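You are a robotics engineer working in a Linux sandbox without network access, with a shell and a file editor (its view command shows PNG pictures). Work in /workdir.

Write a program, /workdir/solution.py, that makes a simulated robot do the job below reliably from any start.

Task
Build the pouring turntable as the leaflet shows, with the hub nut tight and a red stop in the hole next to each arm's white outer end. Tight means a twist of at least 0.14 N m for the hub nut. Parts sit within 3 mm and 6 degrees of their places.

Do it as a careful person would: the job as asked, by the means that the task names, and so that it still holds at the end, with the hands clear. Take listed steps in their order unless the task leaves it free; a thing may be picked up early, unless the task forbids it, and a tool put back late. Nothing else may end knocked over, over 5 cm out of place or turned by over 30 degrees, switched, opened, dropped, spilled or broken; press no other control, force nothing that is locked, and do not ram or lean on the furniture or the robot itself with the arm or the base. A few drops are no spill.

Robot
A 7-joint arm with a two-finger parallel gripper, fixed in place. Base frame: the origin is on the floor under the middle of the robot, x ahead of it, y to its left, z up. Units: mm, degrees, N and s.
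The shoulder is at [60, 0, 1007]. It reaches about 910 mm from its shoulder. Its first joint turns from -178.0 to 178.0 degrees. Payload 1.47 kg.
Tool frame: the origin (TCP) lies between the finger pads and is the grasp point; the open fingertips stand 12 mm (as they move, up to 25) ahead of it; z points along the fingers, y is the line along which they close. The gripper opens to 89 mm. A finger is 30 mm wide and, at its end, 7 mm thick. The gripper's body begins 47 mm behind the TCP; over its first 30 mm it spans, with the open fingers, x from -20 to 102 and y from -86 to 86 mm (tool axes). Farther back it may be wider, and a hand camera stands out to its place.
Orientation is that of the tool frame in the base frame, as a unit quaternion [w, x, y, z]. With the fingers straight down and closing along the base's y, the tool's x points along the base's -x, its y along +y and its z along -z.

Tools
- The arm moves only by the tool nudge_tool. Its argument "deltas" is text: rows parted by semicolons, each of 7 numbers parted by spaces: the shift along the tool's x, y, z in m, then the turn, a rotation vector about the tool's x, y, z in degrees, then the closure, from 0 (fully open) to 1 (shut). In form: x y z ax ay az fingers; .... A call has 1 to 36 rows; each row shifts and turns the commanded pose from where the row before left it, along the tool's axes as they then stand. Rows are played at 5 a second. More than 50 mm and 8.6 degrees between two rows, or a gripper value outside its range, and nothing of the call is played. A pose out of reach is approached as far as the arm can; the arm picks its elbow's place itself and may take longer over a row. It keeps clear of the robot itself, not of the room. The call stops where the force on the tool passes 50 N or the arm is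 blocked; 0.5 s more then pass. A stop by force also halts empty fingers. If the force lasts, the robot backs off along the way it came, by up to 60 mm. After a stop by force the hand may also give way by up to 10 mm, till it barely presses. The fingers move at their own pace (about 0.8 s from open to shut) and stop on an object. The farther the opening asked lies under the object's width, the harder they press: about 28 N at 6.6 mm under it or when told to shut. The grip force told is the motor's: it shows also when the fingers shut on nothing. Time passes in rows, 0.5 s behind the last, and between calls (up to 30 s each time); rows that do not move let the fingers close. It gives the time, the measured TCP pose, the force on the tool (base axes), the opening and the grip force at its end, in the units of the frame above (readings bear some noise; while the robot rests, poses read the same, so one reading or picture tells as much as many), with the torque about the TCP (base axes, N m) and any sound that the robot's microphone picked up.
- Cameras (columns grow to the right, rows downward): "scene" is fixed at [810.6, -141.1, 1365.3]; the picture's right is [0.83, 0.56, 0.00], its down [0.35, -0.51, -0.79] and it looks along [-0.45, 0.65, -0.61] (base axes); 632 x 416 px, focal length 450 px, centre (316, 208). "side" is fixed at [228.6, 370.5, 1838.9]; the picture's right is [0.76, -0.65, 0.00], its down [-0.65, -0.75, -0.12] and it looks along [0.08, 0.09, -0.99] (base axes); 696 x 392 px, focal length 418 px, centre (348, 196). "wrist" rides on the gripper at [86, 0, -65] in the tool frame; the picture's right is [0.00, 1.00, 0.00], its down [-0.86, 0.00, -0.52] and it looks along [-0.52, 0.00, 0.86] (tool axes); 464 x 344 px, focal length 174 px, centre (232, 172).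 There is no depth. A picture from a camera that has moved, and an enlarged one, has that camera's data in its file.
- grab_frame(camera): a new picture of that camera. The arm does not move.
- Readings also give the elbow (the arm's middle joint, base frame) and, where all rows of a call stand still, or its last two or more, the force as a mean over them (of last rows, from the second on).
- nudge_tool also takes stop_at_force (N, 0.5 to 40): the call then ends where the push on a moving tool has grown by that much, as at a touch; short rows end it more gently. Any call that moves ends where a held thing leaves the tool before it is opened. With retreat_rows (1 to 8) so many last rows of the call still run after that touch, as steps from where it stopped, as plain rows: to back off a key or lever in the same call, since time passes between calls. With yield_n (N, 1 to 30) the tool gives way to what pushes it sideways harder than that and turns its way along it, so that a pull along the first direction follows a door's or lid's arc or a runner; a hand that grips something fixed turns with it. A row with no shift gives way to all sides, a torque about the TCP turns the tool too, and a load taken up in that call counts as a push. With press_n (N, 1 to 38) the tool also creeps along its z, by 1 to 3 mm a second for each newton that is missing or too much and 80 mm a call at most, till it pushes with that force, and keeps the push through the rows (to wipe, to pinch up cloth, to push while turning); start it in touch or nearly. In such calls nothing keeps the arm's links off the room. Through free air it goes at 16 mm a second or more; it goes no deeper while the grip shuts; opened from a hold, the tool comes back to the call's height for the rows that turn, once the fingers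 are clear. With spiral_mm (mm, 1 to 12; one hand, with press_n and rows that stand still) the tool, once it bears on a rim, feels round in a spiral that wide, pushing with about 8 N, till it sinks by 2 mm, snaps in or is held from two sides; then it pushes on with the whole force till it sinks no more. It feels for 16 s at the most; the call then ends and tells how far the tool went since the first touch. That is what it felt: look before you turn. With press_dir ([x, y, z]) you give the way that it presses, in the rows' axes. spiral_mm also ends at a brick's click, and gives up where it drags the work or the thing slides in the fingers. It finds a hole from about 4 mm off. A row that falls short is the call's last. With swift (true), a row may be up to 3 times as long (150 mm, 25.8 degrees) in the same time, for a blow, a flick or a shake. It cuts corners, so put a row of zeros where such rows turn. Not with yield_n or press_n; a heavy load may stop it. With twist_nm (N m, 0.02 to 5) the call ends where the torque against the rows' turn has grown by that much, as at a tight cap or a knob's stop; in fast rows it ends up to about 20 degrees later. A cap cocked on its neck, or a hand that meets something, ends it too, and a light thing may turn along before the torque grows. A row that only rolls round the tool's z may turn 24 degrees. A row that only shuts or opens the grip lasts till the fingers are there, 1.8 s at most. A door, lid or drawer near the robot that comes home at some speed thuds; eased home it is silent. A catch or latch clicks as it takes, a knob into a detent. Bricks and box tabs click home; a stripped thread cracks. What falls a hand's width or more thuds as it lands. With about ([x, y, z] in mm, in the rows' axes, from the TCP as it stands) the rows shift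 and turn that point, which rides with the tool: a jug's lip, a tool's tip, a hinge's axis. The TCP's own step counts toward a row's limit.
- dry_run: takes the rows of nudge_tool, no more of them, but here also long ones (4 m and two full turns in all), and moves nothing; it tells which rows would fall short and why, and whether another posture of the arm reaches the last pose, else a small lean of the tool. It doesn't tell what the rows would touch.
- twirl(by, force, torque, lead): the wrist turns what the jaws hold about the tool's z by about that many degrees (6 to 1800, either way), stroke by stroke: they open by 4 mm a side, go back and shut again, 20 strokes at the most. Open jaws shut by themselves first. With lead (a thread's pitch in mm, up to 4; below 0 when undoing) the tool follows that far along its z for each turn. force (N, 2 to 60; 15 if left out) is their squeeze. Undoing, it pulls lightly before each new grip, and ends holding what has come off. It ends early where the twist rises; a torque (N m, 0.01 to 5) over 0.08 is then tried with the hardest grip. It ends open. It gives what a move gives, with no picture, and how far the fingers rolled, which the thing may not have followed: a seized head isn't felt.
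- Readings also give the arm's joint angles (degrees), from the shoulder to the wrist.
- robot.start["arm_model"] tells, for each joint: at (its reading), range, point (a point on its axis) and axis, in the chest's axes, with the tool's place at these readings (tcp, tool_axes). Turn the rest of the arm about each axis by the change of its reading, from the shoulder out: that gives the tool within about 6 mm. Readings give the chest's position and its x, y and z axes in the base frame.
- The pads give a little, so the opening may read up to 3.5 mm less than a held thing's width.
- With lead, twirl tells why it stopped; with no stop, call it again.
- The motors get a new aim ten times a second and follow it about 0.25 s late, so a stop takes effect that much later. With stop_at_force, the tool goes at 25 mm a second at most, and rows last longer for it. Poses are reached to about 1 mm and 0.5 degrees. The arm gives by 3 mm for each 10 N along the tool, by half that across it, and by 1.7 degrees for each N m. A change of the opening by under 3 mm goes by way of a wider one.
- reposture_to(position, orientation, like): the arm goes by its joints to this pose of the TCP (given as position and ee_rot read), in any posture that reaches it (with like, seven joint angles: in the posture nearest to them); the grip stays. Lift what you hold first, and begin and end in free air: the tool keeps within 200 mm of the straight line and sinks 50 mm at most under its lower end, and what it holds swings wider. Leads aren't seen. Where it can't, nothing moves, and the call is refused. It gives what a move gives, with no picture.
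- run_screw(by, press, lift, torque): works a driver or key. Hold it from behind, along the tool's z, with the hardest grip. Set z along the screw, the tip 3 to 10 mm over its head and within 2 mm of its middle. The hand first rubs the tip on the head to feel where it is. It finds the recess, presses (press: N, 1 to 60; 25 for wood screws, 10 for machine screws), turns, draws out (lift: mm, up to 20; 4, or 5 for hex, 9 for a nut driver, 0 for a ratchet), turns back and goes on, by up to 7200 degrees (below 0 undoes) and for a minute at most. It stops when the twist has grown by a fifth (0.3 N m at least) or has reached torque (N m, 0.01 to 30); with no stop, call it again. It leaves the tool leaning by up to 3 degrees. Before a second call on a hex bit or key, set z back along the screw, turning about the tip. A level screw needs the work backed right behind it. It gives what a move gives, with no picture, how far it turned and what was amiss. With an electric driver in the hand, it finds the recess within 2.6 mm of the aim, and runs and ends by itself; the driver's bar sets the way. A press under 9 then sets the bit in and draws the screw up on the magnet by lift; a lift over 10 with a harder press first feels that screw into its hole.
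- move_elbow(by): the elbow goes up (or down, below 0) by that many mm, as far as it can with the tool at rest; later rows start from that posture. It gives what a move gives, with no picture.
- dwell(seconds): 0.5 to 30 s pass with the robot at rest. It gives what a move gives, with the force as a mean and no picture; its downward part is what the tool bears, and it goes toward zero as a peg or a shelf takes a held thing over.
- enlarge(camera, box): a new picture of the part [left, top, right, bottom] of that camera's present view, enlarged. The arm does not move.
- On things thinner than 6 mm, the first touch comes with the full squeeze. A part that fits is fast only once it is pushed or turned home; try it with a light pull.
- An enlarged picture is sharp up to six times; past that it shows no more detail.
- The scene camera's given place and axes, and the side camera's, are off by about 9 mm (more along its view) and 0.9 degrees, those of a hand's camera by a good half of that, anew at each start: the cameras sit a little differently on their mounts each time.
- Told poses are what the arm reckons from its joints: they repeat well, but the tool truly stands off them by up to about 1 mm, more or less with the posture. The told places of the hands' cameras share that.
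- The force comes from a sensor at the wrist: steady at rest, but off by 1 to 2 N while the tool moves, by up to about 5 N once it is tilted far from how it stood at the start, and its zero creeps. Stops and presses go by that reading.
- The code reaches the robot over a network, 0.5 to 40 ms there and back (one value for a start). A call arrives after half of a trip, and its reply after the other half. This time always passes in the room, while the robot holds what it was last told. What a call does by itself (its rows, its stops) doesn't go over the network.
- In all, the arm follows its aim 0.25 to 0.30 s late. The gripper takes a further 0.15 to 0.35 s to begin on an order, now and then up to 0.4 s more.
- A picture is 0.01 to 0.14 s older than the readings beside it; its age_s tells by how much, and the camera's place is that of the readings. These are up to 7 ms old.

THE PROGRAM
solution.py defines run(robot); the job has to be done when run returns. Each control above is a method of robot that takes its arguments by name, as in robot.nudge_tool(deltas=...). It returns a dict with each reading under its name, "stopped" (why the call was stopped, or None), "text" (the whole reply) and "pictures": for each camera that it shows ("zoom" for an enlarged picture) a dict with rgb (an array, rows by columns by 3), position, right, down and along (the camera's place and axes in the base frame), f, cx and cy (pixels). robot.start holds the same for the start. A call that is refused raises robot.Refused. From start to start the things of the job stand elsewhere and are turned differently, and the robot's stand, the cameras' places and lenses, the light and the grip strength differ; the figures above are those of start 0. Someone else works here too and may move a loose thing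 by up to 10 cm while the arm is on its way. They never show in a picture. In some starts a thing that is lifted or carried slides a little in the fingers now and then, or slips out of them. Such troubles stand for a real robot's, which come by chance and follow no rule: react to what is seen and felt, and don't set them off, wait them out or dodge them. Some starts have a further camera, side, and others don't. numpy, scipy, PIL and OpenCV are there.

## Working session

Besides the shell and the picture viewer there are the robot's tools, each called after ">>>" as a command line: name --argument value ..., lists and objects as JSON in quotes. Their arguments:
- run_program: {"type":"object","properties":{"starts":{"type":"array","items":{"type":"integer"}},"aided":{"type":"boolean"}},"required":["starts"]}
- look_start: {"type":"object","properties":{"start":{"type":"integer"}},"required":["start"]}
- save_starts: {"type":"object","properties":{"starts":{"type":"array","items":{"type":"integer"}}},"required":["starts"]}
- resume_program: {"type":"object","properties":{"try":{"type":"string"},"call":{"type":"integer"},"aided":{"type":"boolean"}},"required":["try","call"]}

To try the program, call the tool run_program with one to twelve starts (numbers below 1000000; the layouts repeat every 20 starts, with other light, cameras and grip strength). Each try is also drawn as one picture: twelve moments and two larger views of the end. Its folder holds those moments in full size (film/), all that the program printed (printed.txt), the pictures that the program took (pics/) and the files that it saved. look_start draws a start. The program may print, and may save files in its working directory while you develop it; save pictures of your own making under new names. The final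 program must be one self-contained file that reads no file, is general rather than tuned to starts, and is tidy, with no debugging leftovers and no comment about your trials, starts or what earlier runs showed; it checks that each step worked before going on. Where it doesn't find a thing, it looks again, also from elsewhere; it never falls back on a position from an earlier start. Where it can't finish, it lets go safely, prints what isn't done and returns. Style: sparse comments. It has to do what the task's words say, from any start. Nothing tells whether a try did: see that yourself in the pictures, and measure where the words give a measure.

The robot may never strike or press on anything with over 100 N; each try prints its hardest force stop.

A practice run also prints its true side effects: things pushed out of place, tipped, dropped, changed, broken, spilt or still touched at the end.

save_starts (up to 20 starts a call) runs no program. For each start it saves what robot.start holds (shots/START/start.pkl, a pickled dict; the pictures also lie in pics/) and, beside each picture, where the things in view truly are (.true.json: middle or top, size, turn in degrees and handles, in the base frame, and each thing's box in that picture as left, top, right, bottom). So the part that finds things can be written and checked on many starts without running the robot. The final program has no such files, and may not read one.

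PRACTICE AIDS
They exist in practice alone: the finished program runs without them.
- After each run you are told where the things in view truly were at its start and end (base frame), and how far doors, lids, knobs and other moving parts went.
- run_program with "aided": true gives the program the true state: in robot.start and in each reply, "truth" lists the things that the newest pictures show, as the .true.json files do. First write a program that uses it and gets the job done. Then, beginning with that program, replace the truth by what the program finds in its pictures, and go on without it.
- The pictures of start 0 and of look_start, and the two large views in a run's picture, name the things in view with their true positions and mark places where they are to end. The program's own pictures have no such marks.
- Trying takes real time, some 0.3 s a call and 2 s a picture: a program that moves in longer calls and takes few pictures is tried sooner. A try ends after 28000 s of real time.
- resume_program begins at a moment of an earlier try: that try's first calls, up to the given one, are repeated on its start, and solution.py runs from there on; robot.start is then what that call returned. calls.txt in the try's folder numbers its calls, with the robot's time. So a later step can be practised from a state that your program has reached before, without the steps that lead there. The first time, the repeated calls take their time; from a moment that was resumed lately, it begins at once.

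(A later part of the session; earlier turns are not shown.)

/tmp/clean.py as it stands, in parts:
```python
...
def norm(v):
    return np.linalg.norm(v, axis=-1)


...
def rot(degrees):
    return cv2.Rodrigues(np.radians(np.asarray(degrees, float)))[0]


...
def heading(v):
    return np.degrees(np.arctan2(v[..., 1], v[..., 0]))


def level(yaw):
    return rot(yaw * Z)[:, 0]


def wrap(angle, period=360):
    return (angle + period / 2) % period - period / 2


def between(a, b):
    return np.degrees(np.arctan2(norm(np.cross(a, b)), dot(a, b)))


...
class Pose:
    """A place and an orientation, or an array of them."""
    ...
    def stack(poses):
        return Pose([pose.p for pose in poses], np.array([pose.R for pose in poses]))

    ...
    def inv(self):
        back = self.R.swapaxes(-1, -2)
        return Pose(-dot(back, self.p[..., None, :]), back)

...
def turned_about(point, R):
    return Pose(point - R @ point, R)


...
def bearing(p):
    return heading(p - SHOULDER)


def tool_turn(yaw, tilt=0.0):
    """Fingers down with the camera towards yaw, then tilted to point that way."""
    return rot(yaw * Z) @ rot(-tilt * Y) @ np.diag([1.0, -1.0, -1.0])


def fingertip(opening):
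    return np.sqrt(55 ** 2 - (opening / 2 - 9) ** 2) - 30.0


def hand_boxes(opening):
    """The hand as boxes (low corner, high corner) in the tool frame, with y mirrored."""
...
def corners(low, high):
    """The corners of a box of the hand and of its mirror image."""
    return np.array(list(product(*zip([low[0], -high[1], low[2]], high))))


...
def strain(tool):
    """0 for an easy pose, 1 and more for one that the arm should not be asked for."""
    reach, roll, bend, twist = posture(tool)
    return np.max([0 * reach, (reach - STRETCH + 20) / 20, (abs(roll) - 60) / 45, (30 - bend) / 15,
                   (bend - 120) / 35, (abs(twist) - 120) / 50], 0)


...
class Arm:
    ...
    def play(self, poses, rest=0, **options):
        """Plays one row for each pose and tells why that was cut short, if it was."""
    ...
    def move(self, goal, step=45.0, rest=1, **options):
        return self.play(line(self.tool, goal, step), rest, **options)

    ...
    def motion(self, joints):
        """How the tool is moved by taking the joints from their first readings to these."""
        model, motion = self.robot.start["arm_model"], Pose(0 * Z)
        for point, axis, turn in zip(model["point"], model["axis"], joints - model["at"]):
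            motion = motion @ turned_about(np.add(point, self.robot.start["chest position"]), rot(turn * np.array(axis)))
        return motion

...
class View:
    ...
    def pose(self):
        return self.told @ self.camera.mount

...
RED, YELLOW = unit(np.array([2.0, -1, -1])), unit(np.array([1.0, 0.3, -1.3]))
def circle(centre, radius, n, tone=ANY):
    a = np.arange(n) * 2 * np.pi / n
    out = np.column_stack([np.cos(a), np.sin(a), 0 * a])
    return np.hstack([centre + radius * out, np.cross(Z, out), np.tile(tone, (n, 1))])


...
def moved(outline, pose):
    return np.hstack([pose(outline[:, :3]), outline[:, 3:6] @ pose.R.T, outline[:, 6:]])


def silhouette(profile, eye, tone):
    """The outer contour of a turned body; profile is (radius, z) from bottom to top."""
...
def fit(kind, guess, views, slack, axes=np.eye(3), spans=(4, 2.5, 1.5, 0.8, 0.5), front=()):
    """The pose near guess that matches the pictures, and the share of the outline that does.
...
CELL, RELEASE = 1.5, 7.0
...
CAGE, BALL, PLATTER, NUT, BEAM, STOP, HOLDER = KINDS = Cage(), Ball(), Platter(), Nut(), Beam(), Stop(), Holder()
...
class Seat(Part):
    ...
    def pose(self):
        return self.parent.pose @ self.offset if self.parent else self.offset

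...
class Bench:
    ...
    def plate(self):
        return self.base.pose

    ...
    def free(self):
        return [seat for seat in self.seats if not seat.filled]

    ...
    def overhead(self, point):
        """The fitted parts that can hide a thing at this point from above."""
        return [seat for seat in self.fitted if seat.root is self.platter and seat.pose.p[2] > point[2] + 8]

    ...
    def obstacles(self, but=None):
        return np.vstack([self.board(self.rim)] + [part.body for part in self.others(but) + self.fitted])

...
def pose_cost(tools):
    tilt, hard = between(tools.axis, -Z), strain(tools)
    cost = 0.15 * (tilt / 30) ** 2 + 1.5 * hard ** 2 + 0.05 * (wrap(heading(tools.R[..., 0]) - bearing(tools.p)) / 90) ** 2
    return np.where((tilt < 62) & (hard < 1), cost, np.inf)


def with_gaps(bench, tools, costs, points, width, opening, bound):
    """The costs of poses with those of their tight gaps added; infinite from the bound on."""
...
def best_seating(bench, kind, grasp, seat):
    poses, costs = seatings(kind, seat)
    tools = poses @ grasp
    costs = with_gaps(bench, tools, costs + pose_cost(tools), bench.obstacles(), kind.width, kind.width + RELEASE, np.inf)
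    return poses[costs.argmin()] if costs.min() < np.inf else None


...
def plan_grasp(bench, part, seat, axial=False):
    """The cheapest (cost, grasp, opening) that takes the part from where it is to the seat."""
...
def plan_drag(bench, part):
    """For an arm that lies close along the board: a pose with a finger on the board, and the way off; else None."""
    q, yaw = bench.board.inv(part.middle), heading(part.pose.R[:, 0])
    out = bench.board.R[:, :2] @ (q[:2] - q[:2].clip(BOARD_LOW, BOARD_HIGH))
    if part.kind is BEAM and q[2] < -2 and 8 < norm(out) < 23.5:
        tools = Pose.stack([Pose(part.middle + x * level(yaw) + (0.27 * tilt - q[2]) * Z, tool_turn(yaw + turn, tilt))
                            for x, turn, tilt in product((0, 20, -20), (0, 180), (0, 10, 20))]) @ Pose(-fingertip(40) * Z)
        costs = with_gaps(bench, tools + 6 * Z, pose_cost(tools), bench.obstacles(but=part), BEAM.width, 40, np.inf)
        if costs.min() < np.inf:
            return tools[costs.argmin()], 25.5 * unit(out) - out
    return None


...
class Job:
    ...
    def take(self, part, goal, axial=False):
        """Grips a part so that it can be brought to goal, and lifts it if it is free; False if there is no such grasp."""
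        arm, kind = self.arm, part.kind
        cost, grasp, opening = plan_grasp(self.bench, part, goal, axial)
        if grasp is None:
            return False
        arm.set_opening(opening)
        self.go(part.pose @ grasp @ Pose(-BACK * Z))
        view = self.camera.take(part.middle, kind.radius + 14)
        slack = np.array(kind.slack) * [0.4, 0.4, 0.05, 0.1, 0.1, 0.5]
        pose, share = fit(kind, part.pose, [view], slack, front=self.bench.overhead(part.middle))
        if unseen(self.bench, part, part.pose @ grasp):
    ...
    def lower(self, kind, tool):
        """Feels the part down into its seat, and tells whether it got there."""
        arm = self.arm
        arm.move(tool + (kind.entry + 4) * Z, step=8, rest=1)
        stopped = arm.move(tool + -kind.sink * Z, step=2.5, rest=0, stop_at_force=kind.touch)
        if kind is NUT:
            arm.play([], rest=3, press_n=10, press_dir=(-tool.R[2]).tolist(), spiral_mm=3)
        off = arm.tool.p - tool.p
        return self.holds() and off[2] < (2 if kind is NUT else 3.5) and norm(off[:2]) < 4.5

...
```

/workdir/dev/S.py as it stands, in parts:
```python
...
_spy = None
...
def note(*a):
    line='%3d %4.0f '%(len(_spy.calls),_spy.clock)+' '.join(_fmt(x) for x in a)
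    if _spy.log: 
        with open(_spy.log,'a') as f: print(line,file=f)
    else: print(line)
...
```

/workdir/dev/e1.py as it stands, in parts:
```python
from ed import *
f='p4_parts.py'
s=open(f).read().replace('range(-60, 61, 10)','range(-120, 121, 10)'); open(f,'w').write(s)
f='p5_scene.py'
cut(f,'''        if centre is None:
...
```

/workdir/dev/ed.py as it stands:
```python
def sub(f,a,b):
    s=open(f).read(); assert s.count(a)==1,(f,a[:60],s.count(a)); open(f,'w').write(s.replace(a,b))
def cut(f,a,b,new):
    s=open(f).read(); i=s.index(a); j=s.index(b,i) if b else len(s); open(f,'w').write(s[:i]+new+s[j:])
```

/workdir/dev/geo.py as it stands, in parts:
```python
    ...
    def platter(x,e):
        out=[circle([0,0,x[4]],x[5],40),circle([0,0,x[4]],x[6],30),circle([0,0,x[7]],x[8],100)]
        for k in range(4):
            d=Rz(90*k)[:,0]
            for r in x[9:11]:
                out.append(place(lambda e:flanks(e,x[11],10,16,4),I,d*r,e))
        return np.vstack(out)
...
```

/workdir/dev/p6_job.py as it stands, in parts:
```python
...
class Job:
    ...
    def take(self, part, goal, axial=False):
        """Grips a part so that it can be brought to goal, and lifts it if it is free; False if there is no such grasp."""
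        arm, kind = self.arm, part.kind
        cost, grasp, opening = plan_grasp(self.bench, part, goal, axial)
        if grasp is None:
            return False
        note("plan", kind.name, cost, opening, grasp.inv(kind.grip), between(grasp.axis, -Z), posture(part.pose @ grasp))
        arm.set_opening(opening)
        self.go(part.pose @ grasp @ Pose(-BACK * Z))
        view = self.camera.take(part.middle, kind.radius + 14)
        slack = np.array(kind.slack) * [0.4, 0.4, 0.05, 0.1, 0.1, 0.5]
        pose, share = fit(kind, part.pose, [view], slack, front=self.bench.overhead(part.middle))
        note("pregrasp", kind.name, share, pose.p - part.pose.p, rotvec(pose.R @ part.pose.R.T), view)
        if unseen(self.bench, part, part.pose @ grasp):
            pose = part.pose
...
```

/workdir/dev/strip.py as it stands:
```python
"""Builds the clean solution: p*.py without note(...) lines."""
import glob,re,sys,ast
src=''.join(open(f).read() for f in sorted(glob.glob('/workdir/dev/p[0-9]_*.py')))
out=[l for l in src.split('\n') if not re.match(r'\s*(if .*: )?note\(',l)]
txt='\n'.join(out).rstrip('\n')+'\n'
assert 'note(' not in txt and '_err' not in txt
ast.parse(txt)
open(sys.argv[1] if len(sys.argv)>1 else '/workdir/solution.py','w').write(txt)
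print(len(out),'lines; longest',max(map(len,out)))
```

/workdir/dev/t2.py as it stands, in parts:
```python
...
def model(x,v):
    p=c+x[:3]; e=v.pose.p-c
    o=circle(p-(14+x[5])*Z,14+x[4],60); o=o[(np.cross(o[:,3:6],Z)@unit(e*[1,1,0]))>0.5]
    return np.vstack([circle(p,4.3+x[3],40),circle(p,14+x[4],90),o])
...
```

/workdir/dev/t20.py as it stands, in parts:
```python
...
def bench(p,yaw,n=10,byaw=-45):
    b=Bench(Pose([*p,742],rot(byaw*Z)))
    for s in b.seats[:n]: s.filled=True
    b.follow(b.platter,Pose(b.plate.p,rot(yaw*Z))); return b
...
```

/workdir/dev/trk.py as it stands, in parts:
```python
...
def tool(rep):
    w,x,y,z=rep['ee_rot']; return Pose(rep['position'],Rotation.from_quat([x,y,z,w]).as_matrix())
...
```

```bash
cd /workdir/dev; python - <<'E'
from ed import *
sub('p6_job.py','''        cost, grasp, opening = plan_grasp(self.bench, part, goal, axial)''','''        _, grasp, opening = plan_grasp(self.bench, part, goal, axial)''')
sub('p6_job.py','''note("plan", kind.name, cost, opening''','''note("plan", kind.name, _, opening''')
sub('p6_job.py','''        stopped = arm.move(tool + -kind.sink * Z, step=2.5, rest=0, stop_at_force=kind.touch)
        note("lower", arm.tool.p - tool.p, arm.force, (stopped or "")[:30])''','''        arm.move(tool + -kind.sink * Z, step=2.5, rest=0, stop_at_force=kind.touch)
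        note("lower", arm.tool.p - tool.p, arm.force)''')
E
python strip.py /tmp/clean.py; awk 'length>120{print FILENAME":"FNR": "$0}' /tmp/clean.py
```

```text
1871 lines; longest 127
/tmp/clean.py:245:             motion = motion @ turned_about(np.add(point, self.robot.start["chest position"]), rot(turn * np.array(axis)))
/tmp/clean.py:620:         return Pose.stack([turned_about(self.grip, rot(roll * Z) @ rot(-lean * Y)) for roll in rolls for lean in self.leans])
/tmp/clean.py:647:             rows += [moved(silhouette([(13.4, 0), (13.4, 11)], eye - c, -RED)[::2], Pose(c)), circle(c + 11 * Z, 10.1, 20)]
/tmp/clean.py:677:         rim = np.vstack([circle(centre + z * Z, r, 72)[:, :3] for r, z in ((12.4, 11), (11.6, 11), (10.8, 11), (10.1, 9.5))])
/tmp/clean.py:1003:         return np.where(radius < 92 - inset, self.platter.pose.p[2] + 8 if self.platter.filled else self.plate.p[2], flat)
/tmp/clean.py:1043:         fits = (fit(kind, guess, views, slack, spans=spans, front=self.overhead(guess(kind.middle))) for guess in guesses)
/tmp/clean.py:1106:         if kind.count == 1 and wanted and self.free[0].kind is kind and not elsewhere and (low < 0).all() and (high > 0).all():
/tmp/clean.py:1244:     cost = 0.15 * (tilt / 30) ** 2 + 1.5 * hard ** 2 + 0.05 * (wrap(heading(tools.R[..., 0]) - bearing(tools.p)) / 90) ** 2
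/tmp/clean.py:1267:     costs = with_gaps(bench, tools, costs + pose_cost(tools), bench.obstacles(), kind.width, kind.width + RELEASE, np.inf)
/tmp/clean.py:1336:                             for x, turn, tilt in product((0, 20, -20), (0, 180), (0, 10, 20))]) @ Pose(-fingertip(40) * Z)
/tmp/clean.py:1380:         load = np.vstack([self.grasp.inv(self.held.kind.body)] + [corners(*box) for box in hand_boxes(self.arm.opening)])
/tmp/clean.py:1511:         """Grips a part so that it can be brought to goal, and lifts it if it is free; False if there is no such grasp."""
/tmp/clean.py:1742:         return bool(share > kind.least_share and max(norm(off[:2]), abs(off[2])) < 3 and tilt < (7 if kind is STOP else 3.5))
```

```bash
cd /workdir/dev; python - <<'E'
from ed import *
sub('p1_arm.py','''        for point, axis, turn in zip(model["point"], model["axis"], joints - model["at"]):
            motion = motion @ turned_about(np.add(point, self.robot.start["chest position"]), rot(turn * np.array(axis)))
''','''        points = np.add(model["point"], self.robot.start["chest position"])
        for point, axis, turn in zip(points, np.array(model["axis"]), joints - model["at"]):
            motion = motion @ turned_about(point, rot(turn * axis))
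''')
sub('p4_parts.py','''        return Pose.stack([turned_about(self.grip, rot(roll * Z) @ rot(-lean * Y)) for roll in rolls for lean in self.leans])
''','''        turns = (rot(roll * Z) @ rot(-lean * Y) for roll, lean in product(rolls, self.leans))
        return Pose.stack([turned_about(self.grip, turn) for turn in turns])
''')
sub('p4_parts.py','''            rows += [moved(silhouette([(13.4, 0), (13.4, 11)], eye - c, -RED)[::2], Pose(c)), circle(c + 11 * Z, 10.1, 20)]
''','''            wall = silhouette([(13.4, 0), (13.4, 11)], eye - c, -RED)[::2]
            rows += [moved(wall, Pose(c)), circle(c + 11 * Z, 10.1, 20)]
''')
sub('p4_parts.py','''        rim = np.vstack([circle(centre + z * Z, r, 72)[:, :3] for r, z in ((12.4, 11), (11.6, 11), (10.8, 11), (10.1, 9.5))])
''','''        profile = (12.4, 11), (11.6, 11), (10.8, 11), (10.1, 9.5)
        rim = np.vstack([circle(centre + z * Z, r, 72)[:, :3] for r, z in profile])
''')
sub('p5_scene.py','''        return np.where(radius < 92 - inset, self.platter.pose.p[2] + 8 if self.platter.filled else self.plate.p[2], flat)
''','''        top = self.platter.pose.p[2] + 8 if self.platter.filled else self.plate.p[2]
        return np.where(radius < 92 - inset, top, flat)
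''')
sub('p5_scene.py','''        fits = (fit(kind, guess, views, slack, spans=spans, front=self.overhead(guess(kind.middle))) for guess in guesses)
''','''        fits = (fit(kind, guess, views, slack, spans=spans, front=self.overhead(guess(kind.middle)))
                for guess in guesses)
''')
sub('p5_scene.py','''        if kind.count == 1 and wanted and self.free[0].kind is kind and not elsewhere and (low < 0).all() and (high > 0).all():
''','''        spindle_within = (low < 0).all() and (high > 0).all()
        if kind.count == 1 and wanted and self.free[0].kind is kind and spindle_within and not elsewhere:
''')
sub('p5_scene.py','''    tilt, hard = between(tools.axis, -Z), strain(tools)
    cost = 0.15 * (tilt / 30) ** 2 + 1.5 * hard ** 2 + 0.05 * (wrap(heading(tools.R[..., 0]) - bearing(tools.p)) / 90) ** 2
''','''    tilt, hard, yaw = between(tools.axis, -Z), strain(tools), wrap(heading(tools.R[..., 0]) - bearing(tools.p))
    cost = 0.15 * (tilt / 30) ** 2 + 1.5 * hard ** 2 + 0.05 * (yaw / 90) ** 2
''')
sub('p5_scene.py','''    tools = poses @ grasp
    costs = with_gaps(bench, tools, costs + pose_cost(tools), bench.obstacles(), kind.width, kind.width + RELEASE, np.inf)
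''','''    tools, opening = poses @ grasp, kind.width + RELEASE
    costs = with_gaps(bench, tools, costs + pose_cost(tools), bench.obstacles(), kind.width, opening, np.inf)
''')
sub('p5_scene.py','''        tools = Pose.stack([Pose(part.middle + x * level(yaw) + (0.27 * tilt - q[2]) * Z, tool_turn(yaw + turn, tilt))
                            for x, turn, tilt in product((0, 20, -20), (0, 180), (0, 10, 20))]) @ Pose(-fingertip(40) * Z)
''','''        tips = Pose.stack([Pose(part.middle + x * level(yaw) + (0.27 * tilt - q[2]) * Z, tool_turn(yaw + turn, tilt))
                           for x, turn, tilt in product((0, 20, -20), (0, 180), (0, 10, 20))])
        tools = tips @ Pose(-fingertip(40) * Z)
''')
sub('p6_job.py','''        load = np.vstack([self.grasp.inv(self.held.kind.body)] + [corners(*box) for box in hand_boxes(self.arm.opening)])
''','''        hand = [corners(*box) for box in hand_boxes(self.arm.opening)]
        load = np.vstack([self.grasp.inv(self.held.kind.body), *hand])
''')
sub('p6_job.py','''        """Grips a part so that it can be brought to goal, and lifts it if it is free; False if there is no such grasp."""
''','''        """Grips a part so that it can be brought to goal, and lifts it if it is free; False if no grasp will do."""
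''')
sub('p6_job.py','''        return bool(share > kind.least_share and max(norm(off[:2]), abs(off[2])) < 3 and tilt < (7 if kind is STOP else 3.5))
''','''        upright = tilt < (7 if kind is STOP else 3.5)
        return bool(share > kind.least_share and max(norm(off[:2]), abs(off[2])) < 3 and upright)
''')
E
./mk.sh; cp S.py S030.py; python strip.py /tmp/clean.py; awk 'length>120{print FILENAME":"FNR": "$0}' /tmp/clean.py; cat off.py | head -40
```

```text
1881 lines; longest 120
import sys,types,traceback; sys.path.insert(0,'/workdir'); import S, numpy as np
from mont import mont
class End(Exception): pass
class Robot:
    Refused=RuntimeError
    def __getattr__(s,n):
        def f(**kw): raise End(n)
        return f
def play(run,n=None,log='/tmp/off.txt'):
    """Replays a try offline up to call n; gives the job and the frames at that moment."""
    if log: open(log,'w').close()
    start,past=S._load(run,n); S._spy=S.Spy(Robot(),log=log,past=past,start=start)
    job=S.Job(S._spy); frames={}
    if run<'027':
        cal=S.calibrate
        def old(c,bv,fv,b):
            out=cal(c,bv,fv,b); return out if fv else (b,out[1])
        S.calibrate=old
    try: job.build()
    except Exception as e:
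        if not isinstance(e,End): traceback.print_exc()
        for f,_ in traceback.walk_tb(e.__traceback__): frames[f.f_code.co_name]=types.SimpleNamespace(**f.f_locals)
    return job,frames
def view(job,n):
    calls=S._spy.calls; arm=job.arm
    rep=[r for _,_,r in calls[:n] if 'opening' in r][-1]; keep=arm.opening; arm.opening=rep['opening']
    v=S.View(job.camera,next(iter(calls[n-1][2]['pictures'].values()))); arm.opening=keep; return v
def draw(v,parts=(),z=1.5,gamma=0.7):
    import cv2
    im=cv2.resize((255*(v.rgb/255)**gamma).astype(np.uint8),None,fx=z,fy=z,interpolation=cv2.INTER_CUBIC)
    for kind,pose in parts:
        P=pose(kind.outline(pose.inv(v.pose.p))[:,:3]); ok=v.shows(P)
        for u,o in zip((v.pixels(P)+.5)*z,ok): cv2.circle(im,tuple(int(k) for k in u.clip(-9999,9999)),1 if z>1.2 else 0,(0,255,0) if o else (0,90,255),-1)
    return im
if __name__=='__main__': play(sys.argv[1],int(sys.argv[2]) if sys.argv[2:] else None,None)
```

```bash
cd /workdir/dev; cat > t31.py <<'E'
import sys,off,S,pickle
run=sys.argv[1]
job,fr=off.play(run)
past=pickle.load(open('/workdir/runs/%s/calls.pkl'%run,'rb'))[1]
new=S._spy.calls
diff=[i for i,(a,b) in enumerate(zip(past,new)) if a[0]!=b[0] or str(a[1])!=str(b[1])]
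print(run,len(past),len(new),'differing',len(diff),diff[:5],'free',len(job.bench.free))
E
time (python t31.py 029_start86 & python t31.py 029_start89; wait)
```

```text
029_start86 427 427 differing 0 [] free 0
029_start89 459 459 differing 0 [] free 0
real	1m53.383s
user	3m22.785s
sys	0m0.689s
```

```bash
cd /workdir/dev; python strip.py; cp ../solution.py clean030.py; grep -c "note(\|_spy\|truth" ../solution.py; tail -20 ../solution.py
```

```text
1881 lines; longest 120
0
                elif not self.clear_way():
                    self.step()
            except (Trouble, self.robot.Refused) as error:
                trouble = error

    def give_up(self, trouble):
        missing = [seat.kind.name for seat in self.bench.free] if self.bench else ["everything"]
        print("Not done: %s. Still to be fitted: %s." % (trouble, ", ".join(missing)))
        with suppress(Trouble, self.robot.Refused):
            if self.holds():
                self.park()
            self.arm.move(pulled_in(raised(self.arm.tool, self.height)))


def run(robot):
    job = Job(robot)
    try:
        job.build()
    except (Trouble, robot.Refused) as trouble:
        job.give_up(trouble)
```

>>> run_program --starts '[114,115,116,117,118,119,100,107,101,102,103,104]' --aided false

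```text
start 114: the program ran to its end; ended at 778 s after 395 calls; force stops 0; side effects: none; picture: runs/030_start114/film.png
truly, at the start (base frame, mm): ball cage middle [748.0, 378.0, 749.0], turned 130.0 degrees; steel ball middle [341.0, 640.0, 750.0], turned 155.0 degrees; steel ball middle [633.0, 474.0, 750.0], turned 67.0 degrees; steel ball middle [626.0, 165.0, 750.0], turned 121.0 degrees; steel ball middle [529.0, 222.0, 750.0], turned 118.0 degrees; steel ball middle [671.0, 287.0, 750.0], turned 43.0 degrees; steel ball middle [653.0, 228.0, 750.0], turned 72.0 degrees; turntable platter middle [304.0, 778.0, 756.0], turned -45.0 degrees; turntable arm middle [67.0, 726.0, 748.0], turned -37.0 degrees; canvas stop middle [314.0, 535.0, 758.0], turned 109.0 degrees; turntable arm middle [165.0, 677.0, 748.0], turned 45.0 degrees; canvas stop middle [312.0, 482.0, 760.0], turned -45.0 degrees; turntable arm middle [206.0, 636.0, 748.0], turned 45.0 degrees; canvas stop middle [298.0, 417.0, 747.0], turned 174.0 degrees; turntable arm middle [247.0, 595.0, 748.0], turned 45.0 degrees; canvas stop middle [386.0, 447.0, 758.0], turned -91.0 degrees
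truly, at the end (base frame, mm): ball cage middle [460.0, 559.0, 769.0], turned -175.0 degrees; turntable platter middle [460.0, 559.0, 795.0], turned -3.0 degrees; turntable arm middle [377.0, 564.0, 795.0], turned 177.0 degrees; canvas stop middle [466.0, 683.0, 807.0], turned 177.0 degrees; turntable arm middle [543.0, 555.0, 795.0], turned -3.0 degrees; canvas stop middle [452.0, 437.0, 807.0], turned -56.0 degrees; turntable arm middle [464.0, 643.0, 795.0], turned 87.0 degrees; canvas stop middle [337.0, 566.0, 807.0], turned -174.0 degrees; turntable arm middle [455.0, 477.0, 795.0], turned -93.0 degrees; canvas stop middle [583.0, 552.0, 807.0], turned -15.0 degrees; hub nut middle [460.0, 559.0, 820.0], turned -148.0 degrees; turntable base middle [460.0, 559.0, 781.0], turned -45.0 degrees; turntable parts board middle [445.0, 545.0, 742.0], turned -45.0 degrees; turntable leaflet middle [589.0, 826.0, 863.0], turned -49.0 degrees

start 115: the program ran to its end; ended at 761 s after 383 calls; force stops 0; side effects: none; picture: runs/030_start115/film.png
truly, at the start (base frame, mm): ball cage middle [712.0, 313.0, 749.0], turned 119.0 degrees; steel ball middle [558.0, 93.0, 739.0], turned 141.0 degrees; steel ball middle [634.0, 225.0, 750.0], turned -142.0 degrees; steel ball middle [639.0, 485.0, 750.0], turned -64.0 degrees; steel ball middle [530.0, 359.0, 750.0], turned 109.0 degrees; steel ball middle [547.0, 167.0, 750.0], turned -168.0 degrees; steel ball middle [499.0, 158.0, 739.0], turned -4.0 degrees; turntable platter middle [254.0, 757.0, 756.0], turned -41.0 degrees; turntable arm middle [55.0, 716.0, 747.0], turned -51.0 degrees; canvas stop middle [237.0, 419.0, 747.0], turned -160.0 degrees; turntable arm middle [119.0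, 599.0, 748.0], turned 27.0 degrees; canvas stop middle [318.0, 465.0, 758.0], turned 77.0 degrees; turntable arm middle [206.0, 565.0, 748.0], turned 45.0 degrees; canvas stop middle [372.0, 397.0, 758.0], turned -94.0 degrees; turntable arm middle [210.0, 506.0, 748.0], turned 45.0 degrees; canvas stop middle [364.0, 346.0, 754.0], turned -1.0 degrees
truly, at the end (base frame, mm): ball cage middle [459.0, 487.0, 769.0], turned 125.0 degrees; steel ball middle [487.0, 549.0, 770.0], turned 150.0 degrees; steel ball middle [498.0, 432.0, 770.0], turned -121.0 degrees; steel ball middle [527.0, 494.0, 770.0], turned -29.0 degrees; steel ball middle [419.0, 542.0, 770.0], turned 129.0 degrees; steel ball middle [391.0, 481.0, 770.0], turned -127.0 degrees; steel ball middle [430.0, 426.0, 770.0], turned -3.0 degrees; turntable platter middle [459.0, 487.0, 795.0], turned 0.0 degrees; turntable arm middle [375.0, 487.0, 795.0], turned -180.0 degrees; canvas stop middle [582.0, 488.0, 807.0], turned -109.0 degrees; turntable arm middle [542.0, 488.0, 795.0], turned 0.0 degrees; canvas stop middle [335.0, 487.0, 807.0], turned 7.0 degrees; turntable arm middle [458.0, 571.0, 795.0], turned 91.0 degrees; canvas stop middle [457.0, 611.0, 807.0], turned -171.0 degrees; turntable arm middle [459.0, 405.0, 795.0], turned -90.0 degrees; canvas stop middle [459.0, 364.0, 807.0], turned 83.0 degrees

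start 116: the program ran to its end; ended at 755 s after 373 calls; force stops 0; side effects: none; picture: runs/030_start116/film.png
truly, at the start (base frame, mm): ball cage middle [589.0, 312.0, 749.0], turned 144.0 degrees; steel ball middle [396.0, 248.0, 750.0], turned 54.0 degrees; steel ball middle [284.0, 238.0, 739.0], turned 114.0 degrees; steel ball middle [406.0, 406.0, 750.0], turned 114.0 degrees; steel ball middle [469.0, 241.0, 750.0], turned 75.0 degrees; steel ball middle [436.0, 101.0, 750.0], turned -78.0 degrees; steel ball middle [365.0, 366.0, 750.0], turned -16.0 degrees; turntable platter middle [162.0, 707.0, 756.0], turned -45.0 degrees; turntable arm middle [-87.0, 677.0, 748.0], turned -114.0 degrees; canvas stop middle [192.0, 544.0, 758.0], turned 68.0 degrees; turntable arm middle [23.0, 606.0, 748.0], turned 45.0 degrees; canvas stop middle [124.0, 391.0, 747.0], turned 151.0 degrees; turntable arm middle [64.0, 565.0, 748.0], turned 45.0 degrees; canvas stop middle [223.0, 347.0, 758.0], turned -163.0 degrees; turntable arm middle [105.0, 524.0, 748.0], turned 45.0 degrees; canvas stop middle [291.0, 347.0, 758.0], turned -60.0 degrees
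truly, at the end (base frame, mm): ball cage middle [318.0, 488.0, 769.0], turned 165.0 degrees; steel ball middle [253.0, 506.0, 770.0], turned 83.0 degrees; steel ball middle [300.0, 554.0, 770.0], turned 122.0 degrees; steel ball middle [384.0, 471.0, 770.0], turned 54.0 degrees; steel ball middle [270.0, 440.0, 770.0], turned 105.0 degrees; steel ball middle [336.0, 422.0, 770.0], turned -44.0 degrees; steel ball middle [366.0, 537.0, 770.0], turned -16.0 degrees; turntable platter middle [318.0, 488.0, 795.0], turned 0.0 degrees; turntable arm middle [401.0, 489.0, 795.0], turned 0.0 degrees; canvas stop middle [441.0, 490.0, 807.0], turned 44.0 degrees; turntable arm middle [317.0, 571.0, 795.0], turned 91.0 degrees; canvas stop middle [317.0, 611.0, 807.0], turned -146.0 degrees; turntable arm middle [318.0, 405.0, 795.0], turned -90.0 degrees; canvas stop middle [318.0, 365.0, 807.0], turned 111.0 degrees; turntable arm middle [235.0, 488.0, 795.0], turned -179.0 degrees; canvas stop middle [195.0, 487.0, 807.0], turned -174.0 degrees

start 117: the program ran to its end; ended at 740 s after 375 calls; force stops 0; side effects: none; picture: runs/030_start117/film.png
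truly, at the start (base frame, mm): ball cage middle [691.0, 312.0, 749.0], turned -80.0 degrees; steel ball middle [510.0, 141.0, 750.0], turned -2.0 degrees; steel ball middle [479.0, 104.0, 739.0], turned -98.0 degrees; steel ball middle [547.0, 521.0, 750.0], turned 75.0 degrees; steel ball middle [453.0, 217.0, 750.0], turned 85.0 degrees; steel ball middle [612.0, 153.0, 750.0], turned -62.0 degrees; steel ball middle [497.0, 394.0, 750.0], turned -122.0 degrees; turntable platter middle [200.0, 747.0, 756.0], turned -44.0 degrees; turntable arm middle [53.0, 647.0, 748.0], turned 45.0 degrees; canvas stop middle [191.0, 475.0, 758.0], turned -118.0 degrees; turntable arm middle [94.0, 606.0, 748.0], turned 45.0 degrees; canvas stop middle [264.0, 444.0, 758.0], turned 28.0 degrees; turntable arm middle [135.0, 565.0, 748.0], turned 45.0 degrees; canvas stop middle [324.0, 377.0, 758.0], turned 126.0 degrees; turntable arm middle [176.0, 524.0, 748.0], turned 45.0 degrees; canvas stop middle [315.0, 265.0, 747.0], turned 150.0 degrees
truly, at the end (base frame, mm): ball cage middle [389.0, 487.0, 769.0], turned -56.0 degrees; steel ball middle [359.0, 426.0, 770.0], turned 36.0 degrees; steel ball middle [457.0, 491.0, 770.0], turned -89.0 degrees; steel ball middle [322.0, 483.0, 770.0], turned -45.0 degrees; steel ball middle [352.0, 544.0, 770.0], turned 121.0 degrees; steel ball middle [419.0, 548.0, 770.0], turned -23.0 degrees; steel ball middle [427.0, 431.0, 770.0], turned -113.0 degrees; turntable platter middle [389.0, 488.0, 795.0], turned 1.0 degrees; turntable arm middle [471.0, 489.0, 795.0], turned 1.0 degrees; canvas stop middle [266.0, 485.0, 807.0], turned -174.0 degrees; turntable arm middle [388.0, 570.0, 795.0], turned 91.0 degrees; canvas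 stop middle [391.0, 365.0, 807.0], turned 18.0 degrees; turntable arm middle [306.0, 486.0, 795.0], turned -179.0 degrees; canvas stop middle [387.0, 610.0, 807.0], turned 145.0 degrees; turntable arm middle [390.0, 405.0, 795.0], turned -89.0 degrees; canvas stop middle [512.0, 489.0, 807.0], turned 152.0 degrees

start 118: the program ran to its end; ended at 801 s after 398 calls; force stops 0; side effects: none; picture: runs/030_start118/film.png
truly, at the start (base frame, mm): ball cage middle [584.0, 327.0, 749.0], turned -87.0 degrees; steel ball middle [363.0, 186.0, 750.0], turned -36.0 degrees; steel ball middle [363.0, 250.0, 750.0], turned -12.0 degrees; steel ball middle [411.0, 199.0, 750.0], turned 41.0 degrees; steel ball middle [310.0, 326.0, 750.0], turned 93.0 degrees; steel ball middle [399.0, 101.0, 739.0], turned 110.0 degrees; steel ball middle [568.0, 113.0, 750.0], turned 28.0 degrees; turntable platter middle [266.0, 665.0, 756.0], turned 44.0 degrees; turntable arm middle [30.0, 722.0, 748.0], turned 79.0 degrees; canvas stop middle [186.0, 439.0, 758.0], turned -156.0 degrees; turntable arm middle [59.0, 571.0, 748.0], turned 45.0 degrees; canvas stop middle [194.0, 332.0, 747.0], turned -107.0 degrees; turntable arm middle [100.0, 530.0, 748.0], turned 45.0 degrees; canvas stop middle [286.0, 366.0, 749.0], turned 136.0 degrees; turntable arm middle [141.0, 489.0, 748.0], turned 45.0 degrees; canvas stop middle [284.0, 298.0, 760.0], turned -45.0 degrees
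truly, at the end (base frame, mm): ball cage middle [354.0, 453.0, 769.0], turned -64.0 degrees; steel ball middle [422.0, 448.0, 770.0], turned -15.0 degrees; steel ball middle [383.0, 392.0, 770.0], turned 8.0 degrees; steel ball middle [315.0, 396.0, 770.0], turned 71.0 degrees; steel ball middle [285.0, 458.0, 770.0], turned 104.0 degrees; steel ball middle [392.0, 509.0, 770.0], turned 151.0 degrees; steel ball middle [325.0, 515.0, 770.0], turned 79.0 degrees; turntable platter middle [354.0, 453.0, 795.0], turned 0.0 degrees; turntable arm middle [437.0, 453.0, 795.0], turned 0.0 degrees; canvas stop middle [477.0, 453.0, 807.0], turned -121.0 degrees; turntable arm middle [354.0, 536.0, 795.0], turned 90.0 degrees; canvas stop middle [230.0, 452.0, 807.0], turned -62.0 degrees; turntable arm middle [353.0, 370.0, 795.0], turned -90.0 degrees; canvas stop middle [353.0, 330.0, 807.0], turned -86.0 degrees; turntable arm middle [270.0, 453.0, 795.0], turned -179.0 degrees; canvas stop middle [354.0, 577.0, 807.0], turned -35.0 degrees

start 119: the program ran to its end; ended at 751 s after 375 calls; force stops 0; side effects: none; picture: runs/030_start119/film.png
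truly, at the start (base frame, mm): ball cage middle [660.0, 308.0, 749.0], turned -31.0 degrees; steel ball middle [518.0, 204.0, 750.0], turned -58.0 degrees; steel ball middle [559.0, 144.0, 750.0], turned -127.0 degrees; steel ball middle [451.0, 379.0, 750.0], turned 70.0 degrees; steel ball middle [462.0, 82.0, 750.0], turned -41.0 degrees; steel ball middle [368.0, 153.0, 739.0], turned -43.0 degrees; steel ball middle [366.0, 224.0, 750.0], turned -166.0 degrees; turntable platter middle [202.0, 707.0, 756.0], turned 39.0 degrees; turntable arm middle [-52.0, 655.0, 748.0], turned 49.0 degrees; canvas stop middle [231.0, 517.0, 758.0], turned -107.0 degrees; turntable arm middle [8.0, 548.0, 748.0], turned -178.0 degrees; canvas stop middle [223.0, 404.0, 758.0], turned 0.0 degrees; turntable arm middle [100.0, 530.0, 748.0], turned 45.0 degrees; canvas stop middle [184.0, 321.0, 747.0], turned -46.0 degrees; turntable arm middle [141.0, 489.0, 748.0], turned 45.0 degrees; canvas stop middle [255.0, 288.0, 758.0], turned -37.0 degrees
truly, at the end (base frame, mm): ball cage middle [354.0, 453.0, 769.0], turned 104.0 degrees; steel ball middle [289.0, 471.0, 770.0], turned -18.0 degrees; steel ball middle [337.0, 519.0, 770.0], turned -76.0 degrees; steel ball middle [305.0, 405.0, 770.0], turned 140.0 degrees; steel ball middle [419.0, 435.0, 770.0], turned -1.0 degrees; steel ball middle [402.0, 501.0, 770.0], turned -34.0 degrees; steel ball middle [371.0, 387.0, 770.0], turned -147.0 degrees; turntable platter middle [354.0, 453.0, 795.0], turned 0.0 degrees; turntable arm middle [353.0, 536.0, 795.0], turned 90.0 degrees; canvas stop middle [477.0, 454.0, 807.0], turned -134.0 degrees; turntable arm middle [354.0, 370.0, 795.0], turned -90.0 degrees;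 canvas stop middle [231.0, 451.0, 807.0], turned 11.0 degrees; turntable arm middle [271.0, 452.0, 795.0], turned -179.0 degrees; canvas stop middle [354.0, 330.0, 807.0], turned -53.0 degrees; turntable arm middle [437.0, 454.0, 795.0], turned 0.0 degrees; canvas stop middle [353.0, 576.0, 807.0], turned -15.0 degrees

start 100: the program ran to its end; ended at 1672 s after 924 calls; force stops 0; side effects: none; picture: runs/030_start100/film.png
truly, at the start (base frame, mm): ball cage middle [662.0, 341.0, 749.0], turned 61.0 degrees; steel ball middle [580.0, 197.0, 750.0], turned -174.0 degrees; steel ball middle [493.0, 412.0, 750.0], turned 31.0 degrees; steel ball middle [499.0, 282.0, 750.0], turned 57.0 degrees; steel ball middle [411.0, 280.0, 750.0], turned 170.0 degrees; steel ball middle [554.0, 513.0, 750.0], turned -17.0 degrees; steel ball middle [365.0, 342.0, 750.0], turned 60.0 degrees; turntable platter middle [233.0, 778.0, 756.0], turned -45.0 degrees; turntable arm middle [-34.0, 724.0, 748.0], turned 145.0 degrees; canvas stop middle [179.0, 465.0, 747.0], turned -103.0 degrees; turntable arm middle [94.0, 677.0, 748.0], turned 45.0 degrees; canvas stop middle [262.0, 511.0, 758.0], turned 12.0 degrees; turntable arm middle [113.0, 602.0, 748.0], turned -127.0 degrees; canvas stop middle [281.0, 443.0, 760.0], turned -45.0 degrees; turntable arm middle [176.0, 595.0, 748.0], turned 45.0 degrees; canvas stop middle [357.0, 434.0, 749.0], turned 135.0 degrees
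truly, at the end (base frame, mm): ball cage middle [388.0, 556.0, 769.0], turned 100.0 degrees; steel ball middle [452.0, 532.0, 770.0], turned 117.0 degrees; steel ball middle [399.0, 489.0, 770.0], turned 111.0 degrees; steel ball middle [335.0, 513.0, 770.0], turned 10.0 degrees; steel ball middle [440.0, 600.0, 770.0], turned -139.0 degrees; steel ball middle [376.0, 623.0, 770.0], turned -119.0 degrees; steel ball middle [323.0, 579.0, 770.0], turned -159.0 degrees; turntable platter middle [388.0, 556.0, 795.0], turned -60.0 degrees; turntable arm middle [316.0, 515.0, 795.0], turned -149.0 degrees; canvas stop middle [327.0, 664.0, 807.0], turned -6.0 degrees; turntable arm middle [429.0, 484.0, 795.0], turned -61.0 degrees; canvas stop middle [495.0, 617.0, 807.0], turned 40.0 degrees; turntable arm middle [460.0, 597.0, 795.0], turned 29.0 degrees; canvas stop middle [281.0, 494.0, 807.0], turned -3.0 degrees; turntable arm middle [347.0, 629.0, 795.0], turned 119.0 degrees; canvas stop middle [448.0, 451.0, 810.0], turned 30.0 degrees
Not done: there is no progress. Still to be fitted: stop.

start 107: the program ran to its end; ended at 799 s after 413 calls; force stops 0; side effects: none; picture: runs/030_start107/film.png
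truly, at the start (base frame, mm): ball cage middle [699.0, 240.0, 749.0], turned -155.0 degrees; steel ball middle [378.0, 330.0, 750.0], turned 69.0 degrees; steel ball middle [467.0, 260.0, 750.0], turned 43.0 degrees; steel ball middle [463.0, 311.0, 750.0], turned -66.0 degrees; steel ball middle [537.0, 180.0, 750.0], turned 49.0 degrees; steel ball middle [563.0, 369.0, 750.0], turned 9.0 degrees; steel ball middle [512.0, 150.0, 750.0], turned -11.0 degrees; turntable platter middle [245.0, 726.0, 756.0], turned 28.0 degrees; turntable arm middle [7.0, 574.0, 737.0], turned -44.0 degrees; canvas stop middle [266.0, 426.0, 758.0], turned -154.0 degrees; turntable arm middle [129.0, 571.0, 748.0], turned 45.0 degrees; canvas stop middle [319.0, 384.0, 758.0], turned -28.0 degrees; turntable arm middle [170.0, 530.0, 748.0], turned 45.0 degrees; canvas stop middle [316.0, 337.0, 760.0], turned -45.0 degrees; turntable arm middle [211.0, 489.0, 748.0], turned 45.0 degrees; canvas stop middle [360.0, 261.0, 758.0], turned 22.0 degrees
truly, at the end (base frame, mm): ball cage middle [424.0, 452.0, 769.0], turned -125.0 degrees; steel ball middle [356.0, 458.0, 770.0], turned 80.0 degrees; steel ball middle [453.0, 390.0, 770.0], turned 54.0 degrees; steel ball middle [463.0, 508.0, 770.0], turned -45.0 degrees; steel ball middle [491.0, 447.0, 770.0], turned 70.0 degrees; steel ball middle [395.0, 514.0, 770.0], turned 29.0 degrees; steel ball middle [385.0, 396.0, 770.0], turned 29.0 degrees; turntable platter middle [424.0, 452.0, 795.0], turned -89.0 degrees; turntable arm middle [425.0, 369.0, 795.0], turned -89.0 degrees; canvas stop middle [547.0, 453.0, 807.0], turned -122.0 degrees; turntable arm middle [507.0, 453.0, 795.0], turned 1.0 degrees; canvas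 stop middle [421.0, 575.0, 807.0], turned -14.0 degrees; turntable arm middle [341.0, 450.0, 795.0], turned -179.0 degrees; canvas stop middle [426.0, 329.0, 807.0], turned -56.0 degrees; turntable arm middle [422.0, 535.0, 795.0], turned 91.0 degrees; canvas stop middle [301.0, 449.0, 807.0], turned -18.0 degrees

start 101: the program ran to its end; ended at 780 s after 407 calls; force stops 0; side effects: none; picture: runs/030_start101/film.png
truly, at the start (base frame, mm): ball cage middle [735.0, 276.0, 749.0], turned 9.0 degrees; steel ball middle [542.0, 209.0, 750.0], turned -173.0 degrees; steel ball middle [416.0, 359.0, 750.0], turned -77.0 degrees; steel ball middle [539.0, 364.0, 750.0], turned 123.0 degrees; steel ball middle [522.0, 140.0, 739.0], turned 102.0 degrees; steel ball middle [594.0, 385.0, 750.0], turned 74.0 degrees; steel ball middle [619.0, 419.0, 750.0], turned -24.0 degrees; turntable platter middle [334.0, 735.0, 756.0], turned -132.0 degrees; turntable arm middle [82.0, 683.0, 748.0], turned 43.0 degrees; canvas stop middle [228.0, 422.0, 747.0], turned -54.0 degrees; turntable arm middle [242.0, 646.0, 748.0], turned -49.0 degrees; canvas stop middle [276.0, 368.0, 747.0], turned 47.0 degrees; turntable arm middle [206.0, 565.0, 748.0], turned 45.0 degrees; canvas stop middle [353.0, 342.0, 758.0], turned 130.0 degrees; turntable arm middle [247.0, 524.0, 748.0], turned 45.0 degrees; canvas stop middle [349.0, 302.0, 747.0], turned -15.0 degrees
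truly, at the end (base frame, mm): ball cage middle [459.0, 488.0, 769.0], turned 5.0 degrees; steel ball middle [499.0, 433.0, 770.0], turned -153.0 degrees; steel ball middle [430.0, 427.0, 770.0], turned -77.0 degrees; steel ball middle [420.0, 543.0, 770.0], turned 142.0 degrees; steel ball middle [488.0, 549.0, 770.0], turned 112.0 degrees; steel ball middle [391.0, 483.0, 770.0], turned 94.0 degrees; steel ball middle [526.0, 493.0, 770.0], turned -15.0 degrees; turntable platter middle [459.0, 488.0, 795.0], turned 180.0 degrees; turntable arm middle [377.0, 488.0, 795.0], turned -180.0 degrees; canvas stop middle [582.0, 488.0, 807.0], turned -10.0 degrees; turntable arm middle [459.0, 405.0, 795.0], turned -90.0 degrees; canvas stop middle [459.0, 365.0, 807.0], turned 33.0 degrees; turntable arm middle [542.0, 487.0, 795.0], turned 0.0 degrees; canvas stop middle [459.0, 611.0, 807.0], turned 70.0 degrees; turntable arm middle [459.0, 571.0, 795.0], turned 90.0 degrees; canvas stop middle [336.0, 487.0, 807.0], turned 4.0 degrees

start 102: the program ran to its end; ended at 884 s after 475 calls; force stops 0; side effects: none; picture: runs/030_start102/film.png
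truly, at the start (base frame, mm): ball cage middle [508.0, 313.0, 749.0], turned -46.0 degrees; steel ball middle [413.0, 108.0, 739.0], turned -41.0 degrees; steel ball middle [432.0, 397.0, 750.0], turned 81.0 degrees; steel ball middle [251.0, 374.0, 750.0], turned -136.0 degrees; steel ball middle [414.0, 227.0, 750.0], turned 153.0 degrees; steel ball middle [277.0, 246.0, 739.0], turned -149.0 degrees; steel ball middle [459.0, 197.0, 750.0], turned 17.0 degrees; turntable platter middle [139.0, 743.0, 756.0], turned -49.0 degrees; turntable arm middle [-86.0, 639.0, 748.0], turned 114.0 degrees; canvas stop middle [163.0, 511.0, 758.0], turned -9.0 degrees; turntable arm middle [16.0, 590.0, 748.0], turned -148.0 degrees; canvas stop middle [141.0, 378.0, 747.0], turned -131.0 degrees; turntable arm middle [64.0, 565.0, 748.0], turned 45.0 degrees; canvas stop middle [184.0, 366.0, 758.0], turned 79.0 degrees; turntable arm middle [105.0, 524.0, 748.0], turned 45.0 degrees; canvas stop middle [193.0, 326.0, 747.0], turned 131.0 degrees
truly, at the end (base frame, mm): ball cage middle [318.0, 488.0, 769.0], turned -25.0 degrees; steel ball middle [374.0, 528.0, 770.0], turned -32.0 degrees; steel ball middle [324.0, 421.0, 770.0], turned 92.0 degrees; steel ball middle [379.0, 460.0, 770.0], turned -130.0 degrees; steel ball middle [262.0, 449.0, 770.0], turned -176.0 degrees; steel ball middle [312.0, 556.0, 770.0], turned -130.0 degrees; steel ball middle [257.0, 517.0, 770.0], turned 58.0 degrees; turntable platter middle [318.0, 489.0, 795.0], turned 0.0 degrees; turntable arm middle [401.0, 489.0, 795.0], turned 0.0 degrees; canvas stop middle [195.0, 490.0, 807.0], turned -50.0 degrees; turntable arm middle [318.0, 571.0, 795.0], turned 91.0 degrees;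 canvas stop middle [318.0, 612.0, 807.0], turned -103.0 degrees; turntable arm middle [235.0, 489.0, 795.0], turned 179.0 degrees; canvas stop middle [441.0, 489.0, 807.0], turned 105.0 degrees; turntable arm middle [318.0, 406.0, 795.0], turned -91.0 degrees; canvas stop middle [317.0, 366.0, 807.0], turned 174.0 degrees

start 103: the program ran to its end; ended at 894 s after 478 calls; force stops 0; side effects: none; picture: runs/030_start103/film.png
truly, at the start (base frame, mm): ball cage middle [636.0, 412.0, 749.0], turned 167.0 degrees; steel ball middle [564.0, 551.0, 750.0], turned 50.0 degrees; steel ball middle [648.0, 214.0, 750.0], turned -129.0 degrees; steel ball middle [568.0, 262.0, 750.0], turned -156.0 degrees; steel ball middle [283.0, 485.0, 750.0], turned 111.0 degrees; steel ball middle [595.0, 187.0, 750.0], turned -107.0 degrees; steel ball middle [560.0, 133.0, 750.0], turned -22.0 degrees; turntable platter middle [269.0, 742.0, 756.0], turned -45.0 degrees; turntable arm middle [59.0, 692.0, 748.0], turned -2.0 degrees; canvas stop middle [298.0, 580.0, 758.0], turned 140.0 degrees; turntable arm middle [129.0, 641.0, 748.0], turned 45.0 degrees; canvas stop middle [242.0, 451.0, 758.0], turned 80.0 degrees; turntable arm middle [170.0, 600.0, 748.0], turned 45.0 degrees; canvas stop middle [316.0, 408.0, 760.0], turned -45.0 degrees; turntable arm middle [211.0, 559.0, 748.0], turned 45.0 degrees; canvas stop middle [371.0, 406.0, 758.0], turned 160.0 degrees
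truly, at the end (base frame, mm): ball cage middle [425.0, 524.0, 769.0], turned -175.0 degrees; steel ball middle [356.0, 517.0, 770.0], turned 84.0 degrees; steel ball middle [492.0, 531.0, 770.0], turned -88.0 degrees; steel ball middle [464.0, 468.0, 770.0], turned -135.0 degrees; steel ball middle [453.0, 586.0, 770.0], turned 103.0 degrees; steel ball middle [397.0, 461.0, 770.0], turned -68.0 degrees; steel ball middle [385.0, 579.0, 770.0], turned 29.0 degrees; turntable platter middle [424.0, 524.0, 795.0], turned -89.0 degrees; turntable arm middle [425.0, 441.0, 795.0], turned -90.0 degrees; canvas stop middle [548.0, 526.0, 807.0], turned 124.0 degrees; turntable arm middle [423.0, 607.0, 795.0], turned 90.0 degrees; canvas stop middle [301.0, 522.0, 807.0], turned 96.0 degrees; turntable arm middle [341.0, 522.0, 795.0], turned -180.0 degrees; canvas stop middle [426.0, 401.0, 807.0], turned -12.0 degrees; turntable arm middle [508.0, 525.0, 795.0], turned 1.0 degrees; canvas stop middle [423.0, 647.0, 807.0], turned 73.0 degrees

start 104: the program ran to its end; ended at 780 s after 387 calls; force stops 0; side effects: none; picture: runs/030_start104/film.png
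truly, at the start (base frame, mm): ball cage middle [575.0, 350.0, 749.0], turned -144.0 degrees; steel ball middle [627.0, 153.0, 750.0], turned -120.0 degrees; steel ball middle [518.0, 545.0, 750.0], turned 35.0 degrees; steel ball middle [433.0, 143.0, 739.0], turned -112.0 degrees; steel ball middle [491.0, 129.0, 750.0], turned -137.0 degrees; steel ball middle [356.0, 295.0, 750.0], turned -160.0 degrees; steel ball middle [470.0, 156.0, 750.0], turned 141.0 degrees; turntable platter middle [189.0, 766.0, 756.0], turned 142.0 degrees; turntable arm middle [36.0, 682.0, 748.0], turned 137.0 degrees; canvas stop middle [203.0, 416.0, 758.0], turned -24.0 degrees; turntable arm middle [94.0, 606.0, 748.0], turned 45.0 degrees; canvas stop middle [240.0, 379.0, 758.0], turned 37.0 degrees; turntable arm middle [135.0, 565.0, 748.0], turned 45.0 degrees; canvas stop middle [259.0, 329.0, 747.0], turned -161.0 degrees; turntable arm middle [176.0, 524.0, 748.0], turned 45.0 degrees; canvas stop middle [314.0, 361.0, 758.0], turned 3.0 degrees
truly, at the end (base frame, mm): ball cage middle [389.0, 488.0, 769.0], turned -125.0 degrees; steel ball middle [360.0, 550.0, 770.0], turned -69.0 degrees; steel ball middle [456.0, 482.0, 770.0], turned -94.0 degrees; steel ball middle [428.0, 543.0, 770.0], turned -92.0 degrees; steel ball middle [350.0, 432.0, 770.0], turned -94.0 degrees; steel ball middle [321.0, 493.0, 770.0], turned -141.0 degrees; steel ball middle [417.0, 426.0, 770.0], turned -157.0 degrees; turntable platter middle [389.0, 487.0, 795.0], turned -179.0 degrees; turntable arm middle [391.0, 404.0, 795.0], turned -89.0 degrees; canvas stop middle [512.0, 489.0, 807.0], turned -20.0 degrees; turntable arm middle [472.0, 489.0, 795.0], turned 1.0 degrees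; canvas stop middle [391.0, 364.0, 807.0], turned 36.0 degrees; turntable arm middle [306.0, 486.0, 795.0], turned -179.0 degrees; canvas stop middle [266.0, 485.0, 807.0], turned -140.0 degrees; turntable arm middle [387.0, 570.0, 795.0], turned 92.0 degrees; canvas stop middle [386.0, 610.0, 807.0], turned -70.0 degrees
```

```bash
cd /workdir/runs/030_start100; ls; cat printed.txt; grep -n "" calls.txt | sed -n '1,3p'; grep -n "left the tool\|stopped" calls.txt | cut -c1-220 | head -60; ls pics | wc -l; ls pics | tail -5
```

```text
calls.txt
film
film.png
pics
printed.txt
solution.py
Not done: there is no progress. Still to be fitted: stop.
1:1 1.1 s move_elbow
2:2 5.7 s nudge_tool
3:3 5.7 s grab_frame
690
979_zoom.png
981_zoom.json
981_zoom.png
983_zoom.json
983_zoom.png
```

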